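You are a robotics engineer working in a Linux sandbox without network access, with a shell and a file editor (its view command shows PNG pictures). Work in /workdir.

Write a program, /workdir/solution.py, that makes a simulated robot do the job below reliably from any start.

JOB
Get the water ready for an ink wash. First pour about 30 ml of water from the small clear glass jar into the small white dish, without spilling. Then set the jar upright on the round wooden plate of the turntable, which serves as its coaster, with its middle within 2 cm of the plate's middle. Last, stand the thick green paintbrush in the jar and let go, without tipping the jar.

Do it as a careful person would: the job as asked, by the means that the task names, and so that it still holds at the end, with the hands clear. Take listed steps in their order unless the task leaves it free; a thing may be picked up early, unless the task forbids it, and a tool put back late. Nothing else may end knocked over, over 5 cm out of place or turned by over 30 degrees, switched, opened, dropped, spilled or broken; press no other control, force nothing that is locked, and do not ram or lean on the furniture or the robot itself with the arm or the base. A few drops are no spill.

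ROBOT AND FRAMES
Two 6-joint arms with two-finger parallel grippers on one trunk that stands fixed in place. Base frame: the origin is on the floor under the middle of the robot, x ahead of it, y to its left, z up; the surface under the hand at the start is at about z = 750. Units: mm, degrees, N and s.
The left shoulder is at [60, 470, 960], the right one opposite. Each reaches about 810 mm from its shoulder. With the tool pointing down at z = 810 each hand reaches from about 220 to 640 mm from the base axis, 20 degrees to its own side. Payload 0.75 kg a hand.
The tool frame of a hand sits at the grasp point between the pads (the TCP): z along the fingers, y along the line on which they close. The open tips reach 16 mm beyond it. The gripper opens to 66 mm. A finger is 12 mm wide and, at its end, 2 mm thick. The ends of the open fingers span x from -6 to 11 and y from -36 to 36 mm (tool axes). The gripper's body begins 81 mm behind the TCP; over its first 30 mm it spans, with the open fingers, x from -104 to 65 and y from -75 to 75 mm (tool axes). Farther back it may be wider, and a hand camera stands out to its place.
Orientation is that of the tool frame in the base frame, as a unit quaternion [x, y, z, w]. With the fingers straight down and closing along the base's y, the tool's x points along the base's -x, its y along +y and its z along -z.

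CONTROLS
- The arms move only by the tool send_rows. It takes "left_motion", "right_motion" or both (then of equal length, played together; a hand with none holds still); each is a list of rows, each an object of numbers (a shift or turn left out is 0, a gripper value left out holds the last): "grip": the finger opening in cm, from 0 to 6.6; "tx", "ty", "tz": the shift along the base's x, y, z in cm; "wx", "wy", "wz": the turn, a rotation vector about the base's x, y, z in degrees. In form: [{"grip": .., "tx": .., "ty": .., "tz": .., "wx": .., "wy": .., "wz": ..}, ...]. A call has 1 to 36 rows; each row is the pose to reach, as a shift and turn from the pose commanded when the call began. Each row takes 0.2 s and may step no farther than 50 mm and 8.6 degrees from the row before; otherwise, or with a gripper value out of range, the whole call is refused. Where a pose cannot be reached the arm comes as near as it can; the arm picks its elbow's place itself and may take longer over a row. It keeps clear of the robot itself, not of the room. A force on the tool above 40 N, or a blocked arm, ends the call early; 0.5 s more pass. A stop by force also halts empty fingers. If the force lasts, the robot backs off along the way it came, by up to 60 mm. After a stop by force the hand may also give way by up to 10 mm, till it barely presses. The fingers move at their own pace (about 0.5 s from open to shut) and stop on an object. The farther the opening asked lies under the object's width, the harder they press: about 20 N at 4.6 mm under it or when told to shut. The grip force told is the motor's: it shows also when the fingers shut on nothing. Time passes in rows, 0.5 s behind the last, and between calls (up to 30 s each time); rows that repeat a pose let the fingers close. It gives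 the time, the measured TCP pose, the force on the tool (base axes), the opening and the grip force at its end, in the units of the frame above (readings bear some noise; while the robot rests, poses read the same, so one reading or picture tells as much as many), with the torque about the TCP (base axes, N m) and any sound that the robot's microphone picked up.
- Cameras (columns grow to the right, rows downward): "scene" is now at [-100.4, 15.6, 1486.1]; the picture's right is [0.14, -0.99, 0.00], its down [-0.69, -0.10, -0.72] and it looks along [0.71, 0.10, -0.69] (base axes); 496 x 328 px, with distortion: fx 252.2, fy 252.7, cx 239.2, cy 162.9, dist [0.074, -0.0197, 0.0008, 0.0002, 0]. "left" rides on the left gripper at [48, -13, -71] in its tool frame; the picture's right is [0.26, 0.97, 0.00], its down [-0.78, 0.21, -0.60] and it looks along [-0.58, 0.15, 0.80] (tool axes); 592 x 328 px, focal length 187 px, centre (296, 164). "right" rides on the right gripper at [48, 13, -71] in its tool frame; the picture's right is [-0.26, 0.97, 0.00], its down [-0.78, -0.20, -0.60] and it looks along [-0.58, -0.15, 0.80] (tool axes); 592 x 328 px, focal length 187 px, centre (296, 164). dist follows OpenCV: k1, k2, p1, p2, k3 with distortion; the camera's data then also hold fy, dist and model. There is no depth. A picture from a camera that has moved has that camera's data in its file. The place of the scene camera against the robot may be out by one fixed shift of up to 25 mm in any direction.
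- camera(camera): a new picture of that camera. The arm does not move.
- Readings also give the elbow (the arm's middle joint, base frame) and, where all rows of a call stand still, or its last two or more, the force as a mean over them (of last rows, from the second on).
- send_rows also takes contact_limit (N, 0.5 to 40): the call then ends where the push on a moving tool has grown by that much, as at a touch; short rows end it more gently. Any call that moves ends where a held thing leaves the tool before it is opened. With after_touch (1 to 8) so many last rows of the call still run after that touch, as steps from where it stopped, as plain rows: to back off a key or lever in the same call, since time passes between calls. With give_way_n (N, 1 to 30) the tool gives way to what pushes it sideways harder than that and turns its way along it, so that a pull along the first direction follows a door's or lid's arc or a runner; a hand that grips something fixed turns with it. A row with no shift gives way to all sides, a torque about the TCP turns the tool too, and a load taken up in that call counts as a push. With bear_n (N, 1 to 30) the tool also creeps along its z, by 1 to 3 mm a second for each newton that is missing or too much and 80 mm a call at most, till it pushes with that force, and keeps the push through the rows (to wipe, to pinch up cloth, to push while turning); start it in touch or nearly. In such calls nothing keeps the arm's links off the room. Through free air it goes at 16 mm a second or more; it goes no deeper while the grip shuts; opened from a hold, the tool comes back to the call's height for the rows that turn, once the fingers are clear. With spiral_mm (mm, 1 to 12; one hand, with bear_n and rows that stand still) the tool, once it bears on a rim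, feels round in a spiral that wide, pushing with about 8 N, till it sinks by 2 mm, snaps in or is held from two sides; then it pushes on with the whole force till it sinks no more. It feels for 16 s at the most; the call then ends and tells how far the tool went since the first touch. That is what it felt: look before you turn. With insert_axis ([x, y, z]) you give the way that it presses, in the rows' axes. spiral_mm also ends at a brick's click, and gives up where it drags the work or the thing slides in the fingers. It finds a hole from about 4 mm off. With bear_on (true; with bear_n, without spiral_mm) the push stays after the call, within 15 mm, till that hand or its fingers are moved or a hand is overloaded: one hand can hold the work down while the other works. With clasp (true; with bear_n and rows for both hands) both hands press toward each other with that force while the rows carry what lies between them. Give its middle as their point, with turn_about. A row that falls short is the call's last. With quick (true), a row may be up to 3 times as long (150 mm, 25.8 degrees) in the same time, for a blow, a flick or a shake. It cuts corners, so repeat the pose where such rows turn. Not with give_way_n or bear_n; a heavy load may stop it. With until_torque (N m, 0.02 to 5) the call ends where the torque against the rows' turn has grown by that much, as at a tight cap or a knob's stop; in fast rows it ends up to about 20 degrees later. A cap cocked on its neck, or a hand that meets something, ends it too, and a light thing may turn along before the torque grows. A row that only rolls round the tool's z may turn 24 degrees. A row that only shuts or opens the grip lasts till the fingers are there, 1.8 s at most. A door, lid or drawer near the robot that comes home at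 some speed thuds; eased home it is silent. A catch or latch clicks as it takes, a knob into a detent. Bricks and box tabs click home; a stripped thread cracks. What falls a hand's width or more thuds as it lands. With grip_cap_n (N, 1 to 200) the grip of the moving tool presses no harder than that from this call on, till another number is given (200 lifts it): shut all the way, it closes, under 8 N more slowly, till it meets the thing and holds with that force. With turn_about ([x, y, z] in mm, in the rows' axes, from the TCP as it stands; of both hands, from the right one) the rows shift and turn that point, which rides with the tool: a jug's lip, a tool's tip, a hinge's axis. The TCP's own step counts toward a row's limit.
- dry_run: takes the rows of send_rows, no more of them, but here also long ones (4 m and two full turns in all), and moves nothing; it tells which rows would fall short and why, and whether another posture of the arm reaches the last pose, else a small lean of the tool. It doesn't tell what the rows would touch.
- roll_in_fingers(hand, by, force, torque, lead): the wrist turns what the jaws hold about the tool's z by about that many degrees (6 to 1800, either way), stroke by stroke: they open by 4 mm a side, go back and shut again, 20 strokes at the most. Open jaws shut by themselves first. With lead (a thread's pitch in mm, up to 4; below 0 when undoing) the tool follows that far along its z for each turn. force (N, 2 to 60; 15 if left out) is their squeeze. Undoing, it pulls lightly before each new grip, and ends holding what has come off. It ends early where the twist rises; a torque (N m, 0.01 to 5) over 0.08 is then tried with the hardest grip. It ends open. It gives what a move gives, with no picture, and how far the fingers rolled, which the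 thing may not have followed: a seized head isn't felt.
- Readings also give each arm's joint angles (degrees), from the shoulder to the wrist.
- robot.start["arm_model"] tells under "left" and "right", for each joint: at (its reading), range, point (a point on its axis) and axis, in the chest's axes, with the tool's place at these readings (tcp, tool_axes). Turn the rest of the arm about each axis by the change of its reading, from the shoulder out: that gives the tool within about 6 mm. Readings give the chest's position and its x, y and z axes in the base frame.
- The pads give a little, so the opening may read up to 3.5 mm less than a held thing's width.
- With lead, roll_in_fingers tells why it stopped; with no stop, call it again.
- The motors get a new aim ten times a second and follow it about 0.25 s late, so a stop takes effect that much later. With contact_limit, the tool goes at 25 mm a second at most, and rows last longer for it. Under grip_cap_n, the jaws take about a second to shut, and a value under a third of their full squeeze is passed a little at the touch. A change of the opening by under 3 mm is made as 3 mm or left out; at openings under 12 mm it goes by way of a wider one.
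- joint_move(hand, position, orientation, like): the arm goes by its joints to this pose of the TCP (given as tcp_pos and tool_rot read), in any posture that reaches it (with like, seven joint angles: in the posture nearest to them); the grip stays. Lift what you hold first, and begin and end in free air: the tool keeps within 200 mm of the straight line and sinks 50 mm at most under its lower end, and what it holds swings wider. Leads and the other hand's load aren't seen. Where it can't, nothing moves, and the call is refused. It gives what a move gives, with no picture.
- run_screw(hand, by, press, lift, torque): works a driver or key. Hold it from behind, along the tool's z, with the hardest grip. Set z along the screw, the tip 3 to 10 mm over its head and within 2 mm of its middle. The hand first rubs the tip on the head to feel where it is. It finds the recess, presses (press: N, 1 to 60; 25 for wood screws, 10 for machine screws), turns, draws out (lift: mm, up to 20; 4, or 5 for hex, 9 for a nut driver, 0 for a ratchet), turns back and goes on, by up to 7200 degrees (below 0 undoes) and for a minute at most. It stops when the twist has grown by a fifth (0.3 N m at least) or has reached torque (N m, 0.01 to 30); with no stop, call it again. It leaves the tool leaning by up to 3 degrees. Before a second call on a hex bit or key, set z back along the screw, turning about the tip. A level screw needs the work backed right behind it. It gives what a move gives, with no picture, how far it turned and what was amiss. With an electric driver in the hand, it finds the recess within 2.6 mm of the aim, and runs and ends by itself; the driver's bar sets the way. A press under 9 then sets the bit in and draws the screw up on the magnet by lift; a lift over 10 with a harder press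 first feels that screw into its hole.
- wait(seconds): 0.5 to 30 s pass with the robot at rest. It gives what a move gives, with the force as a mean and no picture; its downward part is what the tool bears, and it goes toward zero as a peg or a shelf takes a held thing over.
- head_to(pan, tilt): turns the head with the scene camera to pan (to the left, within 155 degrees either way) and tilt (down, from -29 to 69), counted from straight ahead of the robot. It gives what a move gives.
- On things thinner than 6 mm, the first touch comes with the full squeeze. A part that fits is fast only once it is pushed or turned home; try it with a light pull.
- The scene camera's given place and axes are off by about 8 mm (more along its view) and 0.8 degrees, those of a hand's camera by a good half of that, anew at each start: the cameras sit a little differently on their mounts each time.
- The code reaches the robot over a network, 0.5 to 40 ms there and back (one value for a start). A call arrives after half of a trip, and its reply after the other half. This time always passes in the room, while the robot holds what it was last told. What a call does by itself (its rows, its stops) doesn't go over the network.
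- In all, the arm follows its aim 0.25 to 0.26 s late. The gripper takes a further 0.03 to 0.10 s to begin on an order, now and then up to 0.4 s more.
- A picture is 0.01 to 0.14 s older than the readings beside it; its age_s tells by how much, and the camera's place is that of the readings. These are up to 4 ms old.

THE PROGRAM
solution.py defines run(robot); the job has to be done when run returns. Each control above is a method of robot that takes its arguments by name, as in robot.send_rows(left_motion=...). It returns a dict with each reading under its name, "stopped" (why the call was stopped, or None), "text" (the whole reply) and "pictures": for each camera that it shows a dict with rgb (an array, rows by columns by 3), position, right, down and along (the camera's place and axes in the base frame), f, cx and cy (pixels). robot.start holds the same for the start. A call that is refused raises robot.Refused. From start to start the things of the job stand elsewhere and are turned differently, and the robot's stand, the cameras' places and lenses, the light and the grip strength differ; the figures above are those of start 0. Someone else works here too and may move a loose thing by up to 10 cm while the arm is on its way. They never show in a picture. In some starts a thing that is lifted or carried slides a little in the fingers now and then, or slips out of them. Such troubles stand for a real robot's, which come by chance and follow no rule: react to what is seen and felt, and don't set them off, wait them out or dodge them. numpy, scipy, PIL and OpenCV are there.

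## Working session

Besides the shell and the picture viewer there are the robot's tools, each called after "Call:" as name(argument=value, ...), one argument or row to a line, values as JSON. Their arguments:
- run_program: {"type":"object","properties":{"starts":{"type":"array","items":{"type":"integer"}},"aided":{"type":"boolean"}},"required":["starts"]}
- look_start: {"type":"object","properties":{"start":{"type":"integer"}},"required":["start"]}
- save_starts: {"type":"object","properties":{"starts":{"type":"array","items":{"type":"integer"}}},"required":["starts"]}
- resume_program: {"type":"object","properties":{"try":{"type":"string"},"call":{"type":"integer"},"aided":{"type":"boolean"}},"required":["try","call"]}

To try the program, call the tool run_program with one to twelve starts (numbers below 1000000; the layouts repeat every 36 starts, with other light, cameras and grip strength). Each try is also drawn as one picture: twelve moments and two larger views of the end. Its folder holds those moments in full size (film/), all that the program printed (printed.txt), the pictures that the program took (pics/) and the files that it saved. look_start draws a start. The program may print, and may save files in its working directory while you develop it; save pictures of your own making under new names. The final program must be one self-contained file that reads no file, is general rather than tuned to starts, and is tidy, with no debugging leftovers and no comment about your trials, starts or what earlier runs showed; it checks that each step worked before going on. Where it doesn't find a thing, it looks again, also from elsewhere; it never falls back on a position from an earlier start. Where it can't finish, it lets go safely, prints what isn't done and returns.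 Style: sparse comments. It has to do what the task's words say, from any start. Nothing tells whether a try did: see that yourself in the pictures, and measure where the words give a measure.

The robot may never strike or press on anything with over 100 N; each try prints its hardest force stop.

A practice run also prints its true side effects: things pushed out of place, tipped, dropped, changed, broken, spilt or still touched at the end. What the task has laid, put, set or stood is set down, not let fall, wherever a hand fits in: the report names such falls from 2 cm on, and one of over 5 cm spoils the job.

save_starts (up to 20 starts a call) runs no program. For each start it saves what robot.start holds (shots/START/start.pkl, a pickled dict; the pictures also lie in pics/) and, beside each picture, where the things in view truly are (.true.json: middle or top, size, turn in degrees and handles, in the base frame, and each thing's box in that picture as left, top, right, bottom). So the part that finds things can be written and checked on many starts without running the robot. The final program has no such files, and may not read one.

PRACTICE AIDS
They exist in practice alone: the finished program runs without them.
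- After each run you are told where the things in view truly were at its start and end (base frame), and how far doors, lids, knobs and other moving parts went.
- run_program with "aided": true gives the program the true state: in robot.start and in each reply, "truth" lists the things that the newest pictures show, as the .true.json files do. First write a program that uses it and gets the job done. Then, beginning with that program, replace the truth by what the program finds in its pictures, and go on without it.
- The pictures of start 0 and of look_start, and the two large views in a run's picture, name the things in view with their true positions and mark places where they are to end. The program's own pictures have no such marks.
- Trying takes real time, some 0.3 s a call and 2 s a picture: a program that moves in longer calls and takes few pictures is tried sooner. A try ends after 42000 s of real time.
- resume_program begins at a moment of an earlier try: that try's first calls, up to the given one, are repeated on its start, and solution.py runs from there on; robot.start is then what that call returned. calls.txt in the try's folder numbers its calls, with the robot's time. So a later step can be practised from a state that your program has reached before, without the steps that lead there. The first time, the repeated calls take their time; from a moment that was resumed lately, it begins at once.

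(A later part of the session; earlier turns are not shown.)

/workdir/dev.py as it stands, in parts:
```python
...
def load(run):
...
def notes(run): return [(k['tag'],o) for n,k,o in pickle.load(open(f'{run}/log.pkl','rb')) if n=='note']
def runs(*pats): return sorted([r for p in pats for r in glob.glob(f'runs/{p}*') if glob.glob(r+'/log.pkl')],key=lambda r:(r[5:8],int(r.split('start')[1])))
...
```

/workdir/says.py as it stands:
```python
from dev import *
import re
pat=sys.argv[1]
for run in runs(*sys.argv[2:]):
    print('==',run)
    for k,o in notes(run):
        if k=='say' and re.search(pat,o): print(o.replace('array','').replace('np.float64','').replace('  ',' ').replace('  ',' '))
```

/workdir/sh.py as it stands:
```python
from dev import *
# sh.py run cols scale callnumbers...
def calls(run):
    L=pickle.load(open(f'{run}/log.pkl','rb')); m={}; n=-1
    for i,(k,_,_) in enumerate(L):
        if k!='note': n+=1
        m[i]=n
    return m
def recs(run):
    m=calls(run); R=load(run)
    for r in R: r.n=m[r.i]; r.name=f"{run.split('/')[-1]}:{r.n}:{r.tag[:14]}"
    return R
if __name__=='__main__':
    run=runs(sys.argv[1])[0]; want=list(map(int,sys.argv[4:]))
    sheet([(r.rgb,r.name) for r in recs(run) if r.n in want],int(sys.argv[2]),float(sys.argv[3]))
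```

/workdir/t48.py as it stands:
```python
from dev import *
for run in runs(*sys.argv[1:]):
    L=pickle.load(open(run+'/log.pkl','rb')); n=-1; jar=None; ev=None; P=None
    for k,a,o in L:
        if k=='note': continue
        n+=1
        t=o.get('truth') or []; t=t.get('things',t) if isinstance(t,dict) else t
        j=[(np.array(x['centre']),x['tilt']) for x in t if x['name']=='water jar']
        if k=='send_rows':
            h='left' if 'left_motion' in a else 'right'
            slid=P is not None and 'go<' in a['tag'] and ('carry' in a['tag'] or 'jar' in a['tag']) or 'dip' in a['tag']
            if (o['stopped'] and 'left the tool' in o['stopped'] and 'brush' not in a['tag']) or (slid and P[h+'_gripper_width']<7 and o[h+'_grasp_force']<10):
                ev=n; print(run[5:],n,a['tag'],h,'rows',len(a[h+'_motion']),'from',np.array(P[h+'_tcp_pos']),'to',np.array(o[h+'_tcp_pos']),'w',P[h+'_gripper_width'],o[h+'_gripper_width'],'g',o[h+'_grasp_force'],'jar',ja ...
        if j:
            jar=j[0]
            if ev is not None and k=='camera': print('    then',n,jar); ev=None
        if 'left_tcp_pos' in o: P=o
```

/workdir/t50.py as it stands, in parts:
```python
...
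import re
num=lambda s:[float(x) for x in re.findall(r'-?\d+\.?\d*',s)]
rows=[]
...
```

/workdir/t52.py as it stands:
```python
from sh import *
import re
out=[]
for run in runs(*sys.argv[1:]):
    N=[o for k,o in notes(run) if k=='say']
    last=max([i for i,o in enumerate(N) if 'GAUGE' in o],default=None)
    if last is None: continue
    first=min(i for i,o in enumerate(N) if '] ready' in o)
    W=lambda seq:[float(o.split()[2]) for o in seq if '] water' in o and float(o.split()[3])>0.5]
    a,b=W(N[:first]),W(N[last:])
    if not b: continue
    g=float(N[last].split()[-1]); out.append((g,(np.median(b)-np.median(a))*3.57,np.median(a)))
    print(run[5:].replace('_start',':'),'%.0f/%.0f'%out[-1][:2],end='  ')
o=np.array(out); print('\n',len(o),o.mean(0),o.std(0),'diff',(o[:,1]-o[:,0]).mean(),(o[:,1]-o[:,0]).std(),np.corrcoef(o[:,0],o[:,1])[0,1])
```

Call:
run_program(
  starts=[300,301,303,306,307,87,109,110],
  aided=true,
)

```text
start 300: the program ran to its end; ended at 215 s after 143 calls; force stops 1, the hardest at 46 N; side effects: none; picture: runs/031_start300/film.png
truly, at the start (base frame, mm): water jar middle [467.0, 70.0, 794.0], turned -104.0 degrees; mixing dish middle [372.0, 345.0, 765.0], turned 67.0 degrees; turntable top [420.0, -100.0, 795.0], turned -90.0 degrees; ink brush middle [420.0, -250.0, 756.0], turned -90.0 degrees; turntable plate middle [420.0, -100.0, 788.0], turned to -0.0 degrees (shut 0.0, open 360.0)
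truly, at the end (base frame, mm): water jar middle [421.0, -101.0, 839.0], turned -117.0 degrees; mixing dish middle [372.0, 345.0, 765.0], turned 67.0 degrees; turntable top [420.0, -100.0, 795.0], turned -92.0 degrees; ink brush middle [428.0, -84.0, 880.0], turned -78.0 degrees; turntable plate middle [420.0, -100.0, 788.0], turned to -1.5 degrees (shut 0.0, open 360.0)
truly, parts that move: turntable plate turns from 0 (shut) to 360 (open) degrees: -0 at the start, -1.6 to -0 on the way, -1.5 at the end
The dish holds about 39 ml.
   STOP 115 stopped in row 1 (right hand): the force on the tool passed its limit at 46 N (the readings are from after the stop); the commanded pose is now the measured one

start 301: the program ran to its end; ended at 205 s after 139 calls; force stops 0; side effects: none; picture: runs/031_start301/film.png
truly, at the start (base frame, mm): water jar middle [577.0, 110.0, 794.0], turned -26.0 degrees; mixing dish middle [401.0, 268.0, 765.0], turned 89.0 degrees; turntable top [470.0, -100.0, 795.0], turned -90.0 degrees; ink brush middle [470.0, -250.0, 756.0], turned -90.0 degrees; turntable plate middle [470.0, -100.0, 788.0], turned to -0.0 degrees (shut 0.0, open 360.0)
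truly, at the end (base frame, mm): water jar middle [467.0, -97.0, 839.0], turned -60.0 degrees; mixing dish middle [401.0, 268.0, 765.0], turned 89.0 degrees; turntable top [470.0, -100.0, 795.0], turned -86.0 degrees; ink brush middle [475.0, -80.0, 880.0], turned -59.0 degrees
truly, parts that move: turntable plate turns from 0 (shut) to 360 (open) degrees: -0 at the start, -0 to 3.9 on the way, 3.8 at the end
The dish holds about 37 ml.

start 303: the program ran to its end; ended at 248 s after 167 calls; force stops 0; side effects: none; picture: runs/031_start303/film.png
truly, at the start (base frame, mm): water jar middle [402.0, 96.0, 794.0], turned -1.0 degrees; mixing dish middle [547.0, 302.0, 765.0], turned -78.0 degrees; turntable top [470.0, -150.0, 795.0], turned -90.0 degrees; ink brush middle [470.0, -300.0, 756.0], turned -90.0 degrees; turntable plate middle [470.0, -150.0, 788.0], turned to -0.0 degrees (shut 0.0, open 360.0)
truly, at the end (base frame, mm): water jar middle [466.0, -150.0, 839.0], turned -2.0 degrees; mixing dish middle [547.0, 302.0, 765.0], turned -78.0 degrees; turntable top [470.0, -150.0, 795.0], turned -91.0 degrees; ink brush middle [471.0, -132.0, 880.0], turned -101.0 degrees; turntable plate middle [470.0, -150.0, 788.0], turned to -1.4 degrees (shut 0.0, open 360.0)
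truly, parts that move: turntable plate turns from 0 (shut) to 360 (open) degrees: -0 at the start, -3.1 to -0 on the way, -1.4 at the end
   STOP 30 stopped in row 4 (left hand): the held thing left the tool; the commanded pose is now the measured one
recover 30 ['pour', 'dip', 'carry', 'go']
The dish holds about 44 ml.

start 306: the program ran to its end; ended at 254 s after 183 calls; force stops 0; side effects: none; picture: runs/031_start306/film.png
truly, at the start (base frame, mm): water jar middle [519.0, 156.0, 794.0], turned -64.0 degrees; mixing dish middle [534.0, 320.0, 765.0], turned 173.0 degrees; turntable top [520.0, -50.0, 795.0], turned -90.0 degrees; ink brush middle [520.0, -200.0, 756.0], turned -90.0 degrees; turntable plate middle [520.0, -50.0, 788.0], turned to -0.0 degrees (shut 0.0, open 360.0)
truly, at the end (base frame, mm): water jar middle [522.0, -49.0, 839.0], turned -85.0 degrees; mixing dish middle [534.0, 320.0, 765.0], turned 173.0 degrees; turntable top [520.0, -50.0, 795.0], turned -93.0 degrees; ink brush middle [524.0, -31.0, 880.0], turned -55.0 degrees
truly, parts that move: turntable plate turns from 0 (shut) to 360 (open) degrees: -0 at the start, -3.5 to -0 on the way, -3.5 at the end
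recover 27 ['pour', 'take_jar', 'check_grip']
The dish holds about 30 ml.

start 307: the program ran to its end; ended at 220 s after 150 calls; force stops 0; side effects: none; picture: runs/031_start307/film.png
truly, at the start (base frame, mm): water jar middle [582.0, 249.0, 794.0], turned 117.0 degrees; mixing dish middle [545.0, 396.0, 765.0], turned 152.0 degrees; turntable top [520.0, -50.0, 795.0], turned -90.0 degrees; ink brush middle [520.0, -200.0, 756.0], turned -90.0 degrees; turntable plate middle [520.0, -50.0, 788.0], turned to -0.0 degrees (shut 0.0, open 360.0)
truly, at the end (base frame, mm): water jar middle [524.0, -51.0, 839.0], turned 73.0 degrees; mixing dish middle [545.0, 396.0, 765.0], turned 152.0 degrees; turntable top [520.0, -50.0, 795.0], turned -107.0 degrees; ink brush middle [523.0, -69.0, 880.0], turned -66.0 degrees
truly, parts that move: turntable plate turns from 0 (shut) to 360 (open) degrees: -0 at the start, -17 to -0 on the way, -17 at the end
The dish holds about 29 ml.

start 87: the program ran to its end; ended at 259 s after 178 calls; force stops 0; side effects: none; picture: runs/031_start87/film.png
truly, at the start (base frame, mm): water jar middle [402.0, 96.0, 794.0], turned -1.0 degrees; mixing dish middle [547.0, 302.0, 765.0], turned -78.0 degrees; turntable top [470.0, -150.0, 795.0], turned -90.0 degrees; ink brush middle [470.0, -300.0, 756.0], turned -90.0 degrees; turntable plate middle [470.0, -150.0, 788.0], turned to -0.0 degrees (shut 0.0, open 360.0)
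truly, at the end (base frame, mm): water jar middle [467.0, -152.0, 839.0], turned -16.0 degrees; mixing dish middle [547.0, 302.0, 765.0], turned -78.0 degrees; turntable top [470.0, -150.0, 795.0], turned -94.0 degrees; ink brush middle [474.0, -135.0, 880.0], turned -36.0 degrees; turntable plate middle [470.0, -150.0, 788.0], turned to -3.6 degrees (shut 0.0, open 360.0)
truly, parts that move: turntable plate turns from 0 (shut) to 360 (open) degrees: -0 at the start, -4.1 to -0 on the way, -3.6 at the end; light box switch turns from -10 (shut) to 10 (open) degrees: -10 at the start, -10 to -10 on the way, -10 at the end
The dish holds about 30 ml.
   STOP 113 stopped in row 1 (right hand): the held thing left the tool; the commanded pose is now the measured one
recover 113 ['place_brush', 'go']

start 109: the program ran to its end; ended at 277 s after 183 calls; force stops 0; side effects: none; picture: runs/031_start109/film.png
truly, at the start (base frame, mm): water jar middle [373.0, 127.0, 794.0], turned 153.0 degrees; mixing dish middle [558.0, 302.0, 765.0], turned -18.0 degrees; turntable top [470.0, -100.0, 795.0], turned -90.0 degrees; ink brush middle [470.0, -250.0, 756.0], turned -90.0 degrees; turntable plate middle [470.0, -100.0, 788.0], turned to -0.0 degrees (shut 0.0, open 360.0)
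truly, at the end (base frame, mm): water jar middle [470.0, -100.0, 839.0], turned 146.0 degrees; mixing dish middle [558.0, 302.0, 765.0], turned -18.0 degrees; turntable top [470.0, -100.0, 795.0], turned -89.0 degrees; ink brush middle [474.0, -82.0, 880.0], turned -72.0 degrees
truly, parts that move: turntable plate turns from 0 (shut) to 360 (open) degrees: -0 at the start, -0 to 1 on the way, 0.7 at the end
The dish holds about 31 ml.

start 110: the program ran to its end; ended at 246 s after 165 calls; force stops 0; side effects: none; picture: runs/031_start110/film.png
truly, at the start (base frame, mm): water jar middle [408.0, 38.0, 794.0], turned 32.0 degrees; mixing dish middle [510.0, 286.0, 765.0], turned -79.0 degrees; turntable top [470.0, -100.0, 795.0], turned -90.0 degrees; ink brush middle [470.0, -250.0, 756.0], turned -90.0 degrees; turntable plate middle [470.0, -100.0, 788.0], turned to -0.0 degrees (shut 0.0, open 360.0)
truly, at the end (base frame, mm): water jar middle [474.0, -100.0, 839.0], turned 6.0 degrees; mixing dish middle [510.0, 286.0, 765.0], turned -79.0 degrees; turntable top [470.0, -100.0, 795.0], turned -87.0 degrees; ink brush middle [478.0, -82.0, 880.0], turned -87.0 degrees
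truly, parts that move: turntable plate turns from 0 (shut) to 360 (open) degrees: -0 at the start, -0 to 3.3 on the way, 3.3 at the end
The dish holds about 28 ml.
   STOP 80 stopped in row 4 (right hand): the held thing left the tool; the commanded pose is now the measured one
recover 80 ['place_jar', 'carry', 'go']
```

```bash
cd /workdir && python3 t52.py 031; python3 t48.py 031; python3 says.py '\] (water|ready|GAUGE|held|  tilt)' 031_start300 031_start301 031_start303 | awk '/==/{p=1} p{print} /GAUGE/{p=0}' | cut -c1-175
```

```text
031:87 30/36  031:109 31/41  031:110 28/23  031:300 39/40  031:301 37/30  031:303 44/51  031:306 30/28  031:307 29/14  
 8 [33.5 32.7 38.8] [ 5.6 10.8  1.2] diff -0.7857624999999975 7.641335776908948 0.7408149296694169
031_start110 80 go<carry right rows 4 from [382.9  78.9 848.2] to [386.6  82.7 907. ] w 4.5 0.0 g 16.3 jar (array([394.,  55., 807.]), 1) stopped in row 4  []
    then 84 (array([381., 103., 794.]), 0)
031_start303 30 go<carry left rows 6 from [439.6 131.  873.7] to [475.6 160.5 877.1] w 4.6 0.0 g 16.6 jar (array([458., 150., 830.]), 2) stopped in row 4  []
    then 35 (array([440., 117., 794.]), 0)
== runs/031_start300
[17] water 38.70 0.78 [-0. -0. -0.]
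[19] water 38.45 0.75 [-0.3 1.3 0. ]
[21] water 38.95 0.73 [-0.1 0.7 0. ]
[25] held 0.64 [ -4.1 25.5 -11.3] axis [-23.2 -17.6 -49.4] tilt 2.87 w 5.10 wet 0.41 38.38 true [[466.0, 68.0, 795.0], 1]
[28] held 0.61 [ -4.5 25.8 -10.2] axis [-23.1 -16.8 -49.7] tilt 2.05 w 5.10 wet 0.45 39.40 true [[465.0, 68.0, 808.0], 2]
[33] held 0.61 [-4.1 25.8 -9.9] axis [-23.2 -15.4 -50. ] tilt 1.49 w 5.10 wet 0.60 38.50 true [[332.0, 245.0, 836.0], 2]
[33] tilt 1.49 2 jar-dish error [ 0.5 0.6 -2.3]
[35] held 0.61 [ -4.1 25.7 -10.2] axis [-23.1 -15.9 -50. ] tilt 27.60 w 5.10 wet 0.70 38.09 true [[353.0, 299.0, 853.0], 28]
[35] tilt 27.60 28 jar-dish error [-0.5 0.8 -1.3]
[37] held 0.61 [ -3.9 25.5 -11.9] axis [-22.2 -17.7 -49.8] tilt 41.83 w 5.10 wet 0.54 37.32 true [[345.0, 282.0, 829.0], 44]
[37] tilt 41.83 44 jar-dish error [-0.1 3.2 -0.5]
[38] ready 48.12 50 brim 53.82 peak 63.55 depth 38.70 amount 30
[40] held 0.66 [ -4.3 25.8 -11.2] axis [-22. -17.8 -49.8] tilt 34.44 w 5.10 wet 0.42 47.06 true [[352.0, 292.0, 850.0], 37]
[43] held 0.59 [ -4.3 25.8 -10. ] axis [-22.6 -15.8 -50.2] tilt 3.01 w 4.80 wet 0.56 50.64 true [[332.0, 246.0, 835.0], 3]
[58] GAUGE 0.99 9.40 39.24
== runs/031_start301
[17] water 39.79 0.83 [-0.4 0.3 0. ]
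[19] water 40.01 0.81 [-0.5 0.6 -0. ]
[21] water 40.49 0.75 [ 0.3 0.3 -0. ]
[25] held 0.52 [ -4.4 25.1 -11.2] axis [-23.4 -17.3 -49.4] tilt 2.89 w 5.00 wet 0.35 39.12 true [[576.0, 107.0, 795.0], 2]
[28] held 0.56 [ -4.5 25.1 -11.6] axis [-23. -17.9 -49.4] tilt 3.71 w 5.00 wet 0.39 38.58 true [[577.0, 108.0, 810.0], 3]
[34] held 0.52 [ -4.5 25. -11.1] axis [-23.4 -16.8 -49.5] tilt 1.67 w 5.00 wet 0.57 38.73 true [[341.0, 177.0, 835.0], 2]
[34] tilt 1.67 2 jar-dish error [ 1.1 0.6 -0.2]
[36] held 0.57 [ -4.8 25.3 -10.7] axis [-23.2 -16.9 -49.6] tilt 27.74 w 5.00 wet 0.67 39.71 true [[377.0, 225.0, 847.0], 27]
[36] tilt 27.74 27 jar-dish error [0. 1.3 0.4]
[38] held 0.56 [ -4.6 25.1 -11.3] axis [-22.8 -17.9 -49.4] tilt 43.44 w 5.00 wet 0.47 38.38 true [[364.0, 209.0, 826.0], 44]
[38] tilt 43.44 44 jar-dish error [ 2. 0.9 -0.4]
[39] ready 48.80 49 brim 54.73 peak 64.24 depth 40.01 amount 30
[41] held 0.57 [ -4.7 25.1 -10.8] axis [-23. -17.4 -49.5] tilt 35.91 w 4.80 wet 0.53 50.34 true [[375.0, 219.0, 852.0], 36]
[59] GAUGE 0.91 9.95 36.94
== runs/031_start303
[17] water 38.77 0.85 [-0.4 0.5 0. ]
[19] water 38.99 0.76 [-0.9 1.2 0. ]
[21] water 38.50 0.72 [-0.8 1.1 0. ]
[25] held 0.52 [-4.1 26.8 -8.8] axis [-24.1 -13.5 -50.2] tilt 1.44 w 4.60 wet 0.52 38.05 true [[401.0, 96.0, 794.0], 1]
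[27] held 0.50 [-3.4 26.1 -9.2] axis [-25.3 -14. -49.5] tilt 3.09 w 4.60 wet 0.56 35.02 true [[398.0, 98.0, 805.0], 1]
[47] water 39.41 0.88 [-0.3 -0.1 0. ]
[49] water 39.71 0.79 [-1. 0.9 0. ]
[51] water 39.79 0.75 [-0.9 1.2 0. ]
[55] held 0.49 [-4.4 26.4 -8.8] axis [-21.7 -15.7 -50.6] tilt 2.00 w 4.90 wet 0.56 42.82 true [[439.0, 115.0, 795.0], 2]
[57] held 0.47 [-4. 25.4 -9.5] axis [-22.8 -17.4 -49.6] tilt 2.80 w 4.90 wet 0.55 40.53 true [[436.0, 116.0, 804.0], 2]
[60] held 0.56 [-3.7 25.7 -9.5] axis [-23. -15.7 -50.1] tilt 1.76 w 4.90 wet 0.59 39.37 true [[511.0, 203.0, 830.0], 1]
[60] tilt 1.76 1 jar-dish error [ 1.6 0.3 -1.1]
[62] held 0.47 [-3.7 24.8 -9.7] axis [-23.8 -17.2 -49.2] tilt 26.18 w 4.90 wet 0.45 41.70 true [[532.0, 254.0, 853.0], 27]
[62] tilt 26.18 27 jar-dish error [0.6 1.6 0.1]
[64] held 0.50 [ -3.9 24.8 -10.7] axis [-22.9 -19.2 -48.9] tilt 42.33 w 4.90 wet 0.38 36.91 true [[523.0, 238.0, 827.0], 45]
[64] tilt 42.33 45 jar-dish error [ 1.1 3.4 -1.1]
[65] ready 48.41 52 brim 54.52 peak 64.09 depth 39.71 amount 30
[67] held 0.54 [-3.7 24.9 -9.7] axis [-23.5 -17.1 -49.4] tilt 37.79 w 4.90 wet 0.54 50.28 true [[530.0, 246.0, 849.0], 38]
[82] GAUGE 1.00 8.19 44.46
```

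```bash
cd /workdir && cat > t53.py <<'E'
from sh import *
import re
num=lambda s:[float(x) for x in re.findall(r'-?\d+\.?\d*',s)]
D=[]
for run in runs(*sys.argv[1:]):
    H=[];cur=None
    for k,o in notes(run):
        if k!='say': continue
        if '] in ' in o: H=[]
        if '] held' in o and cur is None:
            v=num(o); H.append(dict(seen=v[1],rim=np.array(v[2:5]),ax=np.array(v[5:8]),tilt=v[8],w=v[9],wet=v[10],depth=v[11],true=v[-1]))
        if '] ready' in o and cur is None:
            v=num(o); cur=dict(run=run[5:].replace('_start',':'),H=H,est=v[1],true=v[2],brim=v[3],peak=v[4],depth=v[5],amount=v[6])
        if 'GAUGE' in o and cur:
            cur['got']=num(o)[-1]
            if cur['amount']==30 and int(cur['run'].split(':')[1])%36!=27: D.append(cur)
            break
pickle.dump(D,open('v/pours.pkl','wb'))
for d in D:
    print(d['run'].ljust(8),'got %.0f'%d['got'],'err %+.1f'%(d['true']-d['est']),'dep %.1f'%d['depth'],'|',' '.join('%.0f:%.1f%s'%(h['tilt'],-h['ax'][1],'*' if h['wet']>.45 and h['tilt']<36 else '') for h in d['H']),'|',' '.join('%+.1f'%(h['true']-h['tilt']) for h in d['H'][-2:]))
E
python3 t53.py 019 020 021 023 026 028 029 031
```

```text
019:40   got 28 err +0.4 dep 37.8 | 1:15.2* 1:15.3* 1:15.6* 28:15.2* 43:15.6 | -0.0 +0.3
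019:41   got 34 err +1.5 dep 41.2 | 2:13.4* 1:15.6* 0:15.8* 27:15.8* 45:16.8 50:17.0 | +1.4 +1.5
019:42   got 30 err -0.2 dep 38.5 | 2:16.7* 2:16.9* 0:16.6* 28:16.8* 44:17.0 | +0.4 +0.2
019:43   got 28 err +1.1 dep 38.4 | 1:15.4* 1:15.4* 1:15.3* 26:16.5* 43:16.8 | +0.7 +1.6
019:44   got 26 err -1.0 dep 40.0 | 0:14.7* 0:14.6* 1:14.1* 27:14.7* 46:13.1 | +1.0 -1.3
019:45   got 32 err +1.0 dep 38.8 | 2:16.6* 1:16.3* 0:16.4* 28:16.0* 43:16.6 | +0.1 +0.5
019:46   got 27 err -0.1 dep 39.1 | 1:16.0* 2:16.5* 1:17.3 28:16.5* 45:15.8 | +0.5 -0.8
019:47   got 30 err +0.9 dep 39.1 | 2:16.0* 2:16.7* 1:15.7* 28:16.0* 43:16.9 | +0.3 +1.0
019:48   got 29 err +1.9 dep 37.1 | 1:15.5* 1:15.7* 1:15.3* 27:15.7* 42:16.6 | +0.6 +1.2
019:49   got 32 err -0.1 dep 40.6 | 3:18.1* 5:18.9 0:18.1 29:17.1* 44:17.8 | +0.0 +0.7
019:50   got 31 err +0.5 dep 38.7 | 2:16.5* 2:16.4* 0:16.4* 28:16.5* 43:17.3 | -0.6 +0.7
019:51   got 30 err +1.1 dep 38.7 | 1:15.3* 1:15.3* 1:15.9* 27:16.3* 44:16.3 | +0.6 +1.0
020:52   got 28 err -0.1 dep 40.0 | 1:15.2* 1:14.7* 0:15.1* 28:14.8* 44:15.1 | +0.0 -0.3
020:53   got 31 err +1.0 dep 37.6 | 1:15.3* 1:15.4* 1:15.3* 27:15.8* 43:16.1 | +0.7 +1.9
020:54   got 25 err -1.4 dep 39.5 | 1:13.6* 2:13.0* 0:12.8* 27:13.5* 45:12.6 | +0.0 -1.4
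020:55   got 26 err -0.2 dep 39.1 | 1:15.9* 1:15.8* 0:16.0* 28:15.4* 45:14.8 | -0.2 -0.8
020:69   got 28 err +0.4 dep 38.3 | 2:16.6* 2:16.4* 1:16.4* 27:17.3* 43:18.0 | +0.2 +0.1
020:70   got 30 err +1.3 dep 37.4 | 2:16.3* 2:16.2* 1:16.5* 27:17.2* 42:17.6 | +0.8 +1.5
020:75   got 33 err +2.8 dep 36.8 | 0:15.1* 1:14.8* 1:15.2* 28:15.5* 40:17.5 | +1.4 +2.7
021:53   got 30 err +1.0 dep 37.5 | 1:16.1* 2:16.3* 1:16.2* 27:16.8* 43:17.3 | +1.1 +1.4
021:56   got 31 err -0.1 dep 39.4 | 2:15.7* 2:16.4* 2:15.1* 27:15.9* 44:16.2 | +0.3 -0.2
021:57   got 30 err +0.3 dep 39.8 | 4:17.4 5:17.6 3:15.0* 28:14.7* 43:15.9 | -1.1 -0.4
021:58   got 37 err +1.0 dep 39.3 | 1:15.6* 1:15.7* 1:16.3* 28:16.4* 44:16.6 | +1.3 +0.9
021:59   got 29 err +0.8 dep 38.5 | 2:16.5* 2:16.3* 1:17.4* 28:17.1* 43:17.2 | -0.1 +0.6
021:60   got 30 err -0.5 dep 39.2 | 1:14.1* 2:12.4* 1:12.0* 28:11.9* 44:12.2 | -0.6 -0.0
021:61   got 27 err -0.2 dep 38.3 | 2:16.5* 2:16.3* 1:16.4* 27:16.7* 44:16.4 | +0.6 +0.2
021:62   got 33 err +0.6 dep 40.4 | 3:17.6* 3:17.8* 0:17.6* 28:16.9* 44:17.8 | -0.5 +0.1
026:76   got 25 err +0.3 dep 36.1 | 2:15.8* 2:16.5* 0:16.5* 27:17.1* 43:16.6 | +0.8 +0.4
026:77   got 37 err +1.0 dep 41.4 | 2:17.2* 3:17.2* 3:16.9* 2:17.3* 27:17.2* 44:18.7 | +0.5 +1.0
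026:78   got 29 err +0.1 dep 38.8 | 2:16.5* 2:16.8* 0:16.5* 27:16.8* 44:17.0 | -0.3 +0.2
026:79   got 34 err +1.8 dep 39.4 | 2:17.4* 2:17.0* 0:17.0* 27:17.4* 43:18.3 | +0.7 +1.0
026:80   got 25 err -1.6 dep 39.8 | 3:12.4* 3:12.0* 2:10.4* 2:10.4* 27:10.9* 45:10.4 | -0.3 -1.2
026:81   got 26 err -1.6 dep 38.1 | 0:14.3* 2:13.1* 2:14.4 31:12.0* 44:11.3 | +0.3 -1.4
026:82   got 28 err +0.7 dep 38.4 | 4:15.8* 4:17.0* 2:18.5 30:16.1* 42:17.3 | -1.0 +0.6
026:83   got 30 err -0.1 dep 39.1 | 1:16.1* 2:16.2* 0:16.0* 27:15.9* 43:16.9 | -0.5 +0.8
026:84   got 33 err +1.8 dep 37.9 | 1:15.2* 1:15.3* 1:15.1* 28:15.3* 42:16.5 | +0.3 +2.0
026:85   got 36 err +1.3 dep 40.4 | 3:17.9 3:17.9* 1:18.1* 28:17.6* 44:18.7 | -0.3 +1.0
026:86   got 30 err +0.4 dep 38.3 | 2:16.7* 2:16.4* 1:16.9* 1:17.0* 28:17.0* 44:16.4 | +0.8 -0.0
026:87   got 29 err +1.0 dep 37.9 | 1:15.7* 1:15.7* 1:15.2* 27:15.9* 43:15.8 | +0.9 +0.5
028:87   got 30 err +1.3 dep 38.1 | 1:15.1* 1:14.9* 2:15.4* 2:15.6* 28:15.0* 43:15.5 | +0.7 +0.8
028:88   got 32 err +0.5 dep 39.4 | 2:16.8* 2:15.9* 1:16.8* 28:16.3* 43:17.7 | -0.2 +1.1
028:90   got 29 err +0.4 dep 38.9 | 1:16.0* 2:16.1* 0:16.1* 28:16.0* 44:16.2 | +0.0 +0.1
028:91   got 29 err -0.2 dep 39.3 | 2:16.1* 2:16.9* 1:16.7* 27:16.9* 45:16.2 | +0.6 +0.2
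028:92   got 29 err +0.0 dep 38.9 | 2:17.0* 2:17.3* 0:17.1* 28:17.0* 44:17.0 | +0.0 -0.0
028:93   got 33 err +1.0 dep 40.2 | 1:15.8* 1:15.9* 0:15.9* 27:16.8* 44:17.9 | +0.3 +1.2
028:94   got 30 err +0.8 dep 39.1 | 1:15.1* 1:15.2* 1:14.8* 27:15.5* 44:15.8 | +0.9 +0.2
028:95   got 33 err +0.4 dep 38.4 | 2:16.8* 3:17.0* 0:17.3* 28:17.0* 42:18.2 | +0.0 +0.6
028:96   got 30 err +0.7 dep 38.7 | 1:14.8* 0:14.7* 0:14.5* 27:14.9* 44:15.0 | +0.6 +0.5
028:97   got 33 err +1.9 dep 39.7 | 2:16.4* 2:16.4* 1:16.4* 27:16.8* 44:17.9 48:18.1 | +1.1 +1.9
028:98   got 29 err -0.2 dep 40.5 | 2:17.3* 3:17.5* 1:16.5* 28:16.4* 45:16.4 | -0.1 -0.8
029:89   got 34 err +1.9 dep 38.7 | 0:15.6* 2:15.8 2:15.2* 27:16.2* 43:17.1 | +0.3 +1.2
029:100  got 28 err +0.5 dep 38.2 | 2:16.6* 4:17.1 1:16.4 30:15.0 43:15.8 | +1.3 +0.5
029:101  got 30 err +0.1 dep 38.6 | 2:17.2* 3:17.8* 2:17.0* 26:18.3* 44:17.9 | +0.6 -0.1
029:102  got 29 err +0.8 dep 38.9 | 1:16.4* 2:16.5* 0:16.6* 27:16.9* 43:17.5 | -0.3 +0.9
029:103  got 29 err +0.9 dep 39.0 | 9:16.7 6:16.2* 5:16.9* 27:17.3* 44:17.6 48:18.0 | +0.4 +0.9
029:104  got 32 err +0.6 dep 39.4 | 2:17.1* 2:16.9* 0:16.9 28:16.8* 44:17.6 | +0.4 +0.2
029:105  got 30 err +0.5 dep 38.2 | 7:16.7 7:16.7 6:16.5* 27:17.2* 43:17.5 | +0.1 +0.8
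029:106  got 30 err +1.2 dep 37.0 | 2:16.5* 2:16.6* 1:17.3* 28:17.5* 42:18.2 | +1.4 +1.3
029:107  got 30 err +1.3 dep 37.4 | 2:16.2* 1:16.0* 1:16.3* 28:16.3* 43:16.6 | +0.1 +1.3
029:108  got 33 err +1.0 dep 38.9 | 3:18.1* 3:18.1* 1:17.9* 28:17.8* 43:18.8 | +0.4 +1.0
029:109  got 22 err +0.0 dep 36.1 | 0:15.0* 1:14.3* 1:14.0* 28:14.3* 43:13.1 | +0.3 -0.2
029:110  got 32 err +0.2 dep 39.8 | 2:16.2* 2:16.1* 2:17.6 28:17.3* 44:17.9 | +0.1 +0.1
031:87   got 30 err +0.7 dep 37.7 | 1:15.8* 1:15.6* 0:15.5* 27:16.5* 43:16.6 | +1.4 +0.9
031:109  got 19 err -0.9 dep 36.1 | 0:14.7* 1:13.7* 0:13.4* 27:13.7* 44:12.3 | +0.6 -0.6
031:110  got 28 err -0.7 dep 39.9 | 1:15.6* 1:15.7* 2:15.7* 2:15.5* 27:15.6* 45:15.9 | -0.5 -0.6
031:300  got 39 err +1.9 dep 38.7 | 3:17.6 2:16.8 1:15.4* 28:15.9* 42:17.7 | +0.4 +2.2
031:301  got 37 err +0.2 dep 40.0 | 3:17.3 4:17.9 2:16.8* 28:16.9* 43:17.9 | -0.7 +0.6
031:303  got 44 err +3.6 dep 39.7 | 2:15.7* 3:17.4* 2:15.7* 26:17.2 42:19.2 | +0.8 +2.7
031:306  got 30 err +0.8 dep 38.9 | 0:15.0* 1:15.1* 0:14.8* 28:14.9* 43:16.2 | -0.6 +0.4
031:307  got 29 err -0.6 dep 39.6 | 4:15.6* 7:14.8* 3:16.2* 27:16.7* 44:17.2 | -0.1 +0.1
```

```bash
cd /workdir && cat > t54.py <<'E'
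import pickle,numpy as np
np.set_printoptions(precision=2,suppress=True,linewidth=200)
D=pickle.load(open('v/pours.pkl','rb'))
rows=[]
for d in D:
    H=d['H']; y=lambda h:-h['ax'][1]
    i28=[i for i,h in enumerate(H) if 20<h['tilt']<36][-1]
    up=[h for h in H[:i28] if h['wet']>.45]
    if not up: up=H[:i28]
    wd=[h['depth'] for h in H[:i28+1] if h['wet']>.45]
    rows.append([d['got'],y(H[-1])-y(H[i28]),y(H[i28])-y(H[i28-1]),y(H[i28-1])-y(H[0]),d['depth']-38.8,d['true']-d['est'],y(H[i28])-16,(np.median(wd) if wd else d['depth'])-d['depth'],H[i28]['rim'][2]+9,H[-1]['rim'][2]-H[i28]['rim'][2],H[i28]['w']-4.8,int(d['run'][:3])<21])
R=np.array(rows,float); names='got d43 d28 d0 depth err y28 wetdepth rimz drim w old'.split()
print(len(R),R.mean(0),R.std(0),sep='\n')
def fit(*c):
    A=np.c_[np.ones(len(R)),R[:,[names.index(x) for x in c]]]; b,*_=np.linalg.lstsq(A,R[:,0],rcond=None); r=R[:,0]-A@b
    se=np.sqrt(np.diag(np.linalg.inv(A.T@A)))*r.std()
    print(c,b,'se',se,'sd %.2f'%r.std(),'range %.1f %.1f'%(r.min(),r.max()))
fit('d43'); fit('d43','depth'); fit('d43','depth','d28'); fit('d43','depth','d28','d0'); fit('d43','depth','y28'); fit('d43','depth','wetdepth'); fit('d43','depth','rimz'); fit('d43','depth','drim');fit('d43','depth','w'); fit('err','depth'); fit('d43','depth','old'); fit('d43','depth','err')
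E
python3 t54.py
```

```text
70
[30.3   0.43  0.11 -0.05  0.01  0.56  0.07  0.53 -0.02 -0.5   0.01  0.27]
[3.77 0.75 0.68 0.81 1.11 0.91 1.35 1.81 1.89 0.65 0.42 0.44]
('d43',) [28.65  3.86] se [0.33 0.38] sd 2.41 range -4.9 8.1
('d43', 'depth') [28.78  3.54  0.86] se [0.31 0.37 0.25] sd 2.23 range -4.2 7.8
('d43', 'depth', 'd28') [28.67  3.54  0.93  0.95] se [0.3  0.35 0.24 0.37] sd 2.13 range -3.7 7.2
('d43', 'depth', 'd28', 'd0') [28.69  3.49  0.94  1.12  0.44] se [0.3  0.35 0.24 0.39 0.33] sd 2.10 range -3.7 6.8
('d43', 'depth', 'y28') [28.89  3.19  0.86  0.58] se [0.29 0.37 0.23 0.2 ] sd 2.10 range -4.0 7.7
('d43', 'depth', 'wetdepth') [28.5   3.71  1.08  0.39] se [0.32 0.36 0.25 0.16] sd 2.13 range -3.6 7.2
('d43', 'depth', 'rimz') [28.96  3.08  0.9  -0.41] se [0.3  0.38 0.24 0.15] sd 2.11 range -3.2 8.2
('d43', 'depth', 'drim') [28.94  4.05  0.81  0.76] se [0.33 0.56 0.25 0.63] sd 2.21 range -4.4 7.4
('d43', 'depth', 'w') [28.8   3.46  0.92  0.9 ] se [0.3  0.37 0.25 0.64] sd 2.20 range -4.3 7.8
('err', 'depth') [28.53  3.12  1.79] se [0.27 0.25 0.21] sd 1.90 range -3.3 5.6
('d43', 'depth', 'old') [28.96  3.5   0.86 -0.62] se [0.35 0.37 0.25 0.6 ] sd 2.21 range -4.4 7.7
('d43', 'depth', 'err') [28.41  1.39  1.47  2.27] se [0.25 0.45 0.22 0.36] sd 1.78 range -2.8 5.4
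```

```bash
cd /workdir && ls && ls p && wc -l p/*.py && cat final.py mk.sh
```

```text
__pycache__
crop.py
dev.py
ex1.py
ex2.py
ex3.py
ex4.py
ex5.py
ex6.py
final.py
final_030.py
lay.py
lib.py
lip.py
mk.sh
mkp.py
mkx.sh
model0.py
mont.py
p
p_017
p_020
p_025
p_029
pics
pk.py
raw.py
runs
says.py
see.py
sh.py
shots
show.py
solution.py
start0
summ.py
t1.py
t10.py
t11.py
t12.py
t13.py
t14.py
t15.py
t16.py
t17.py
t18.py
t19.py
t2.py
t20.py
t21.py
t22.py
t23.py
t24.py
t25.py
t26.py
t27.py
t28.py
t29.py
t3.py
t30.py
t31.py
t32.py
t33.py
t34.py
t35.py
t36.py
t37.py
t38.py
t39.py
t4.py
t40.py
t41.py
t42.py
t43.py
t44.py
t45.py
t46.py
t47.py
t48.py
t49.py
t5.py
t50.py
t51.py
t52.py
t53.py
t54.py
t6.py
t7.py
t8.py
t9.py
v
var.py
vis.py
wet.py
a_arm.py
b_view.py
c_ring.py
d_brush.py
e_job.py
old_d_jar.py
x_data1.py
x_data2.py
x_pour.py
x_resume.py
x_run.py
z_spy.py
  199 p/a_arm.py
  101 p/b_view.py
  145 p/c_ring.py
   64 p/d_brush.py
  632 p/e_job.py
  226 p/old_d_jar.py
   22 p/x_data1.py
    8 p/x_data2.py
    8 p/x_pour.py
    6 p/x_resume.py
   15 p/x_run.py
   48 p/z_spy.py
 1474 total
import re,ast,builtins
parts=[''.join(l for l in open(f'p/{n}.py') if not l.rstrip().endswith('#dbg')).strip('\n') for n in 'a_arm b_view c_ring d_brush e_job x_run'.split()]
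s='\n\n\n'.join(parts)+'\n'
s=re.sub(r'\n{4,}','\n\n\n',s)
open('solution.py','w').write(s)
t=ast.parse(s)
defs={n.name for n in ast.walk(t) if isinstance(n,(ast.FunctionDef,ast.ClassDef))}|{n.id for n in ast.walk(t) if isinstance(n,ast.Name) and isinstance(n.ctx,ast.Store)}|{a.arg for a in ast.walk(t) if isinstance(a,ast.arg)}|{(a.asname or a.name) for n in ast.walk(t) if isinstance(n,(ast.Import,ast.ImportFrom)) for a in n.names}|{n.name for n in ast.walk(t) if isinstance(n,ast.ExceptHandler)}
used={n.id for n in ast.walk(t) if isinstance(n,ast.Name) and isinstance(n.ctx,ast.Load)}
attrs={n.attr for n in ast.walk(t) if isinstance(n,ast.Attribute) and isinstance(n.ctx,ast.Load)}
print('undefined',used-defs-set(dir(builtins)))
print('unused',defs-used-attrs)
print('unused attrs',{n.attr for n in ast.walk(t) if isinstance(n,ast.Attribute) and isinstance(n.ctx,ast.Store)}-attrs)
print(s.count('\n'),'lines')
for i,l in enumerate(s.split('\n'),1):
    if len(l)>120: print(i,len(l),l)
#!/bin/sh
cd /workdir; cat p/a_arm.py p/b_view.py p/c_ring.py p/d_brush.py p/e_job.py p/${1:-x_run}.py p/z_spy.py > solution.py; python3 -m py_compile solution.py
```

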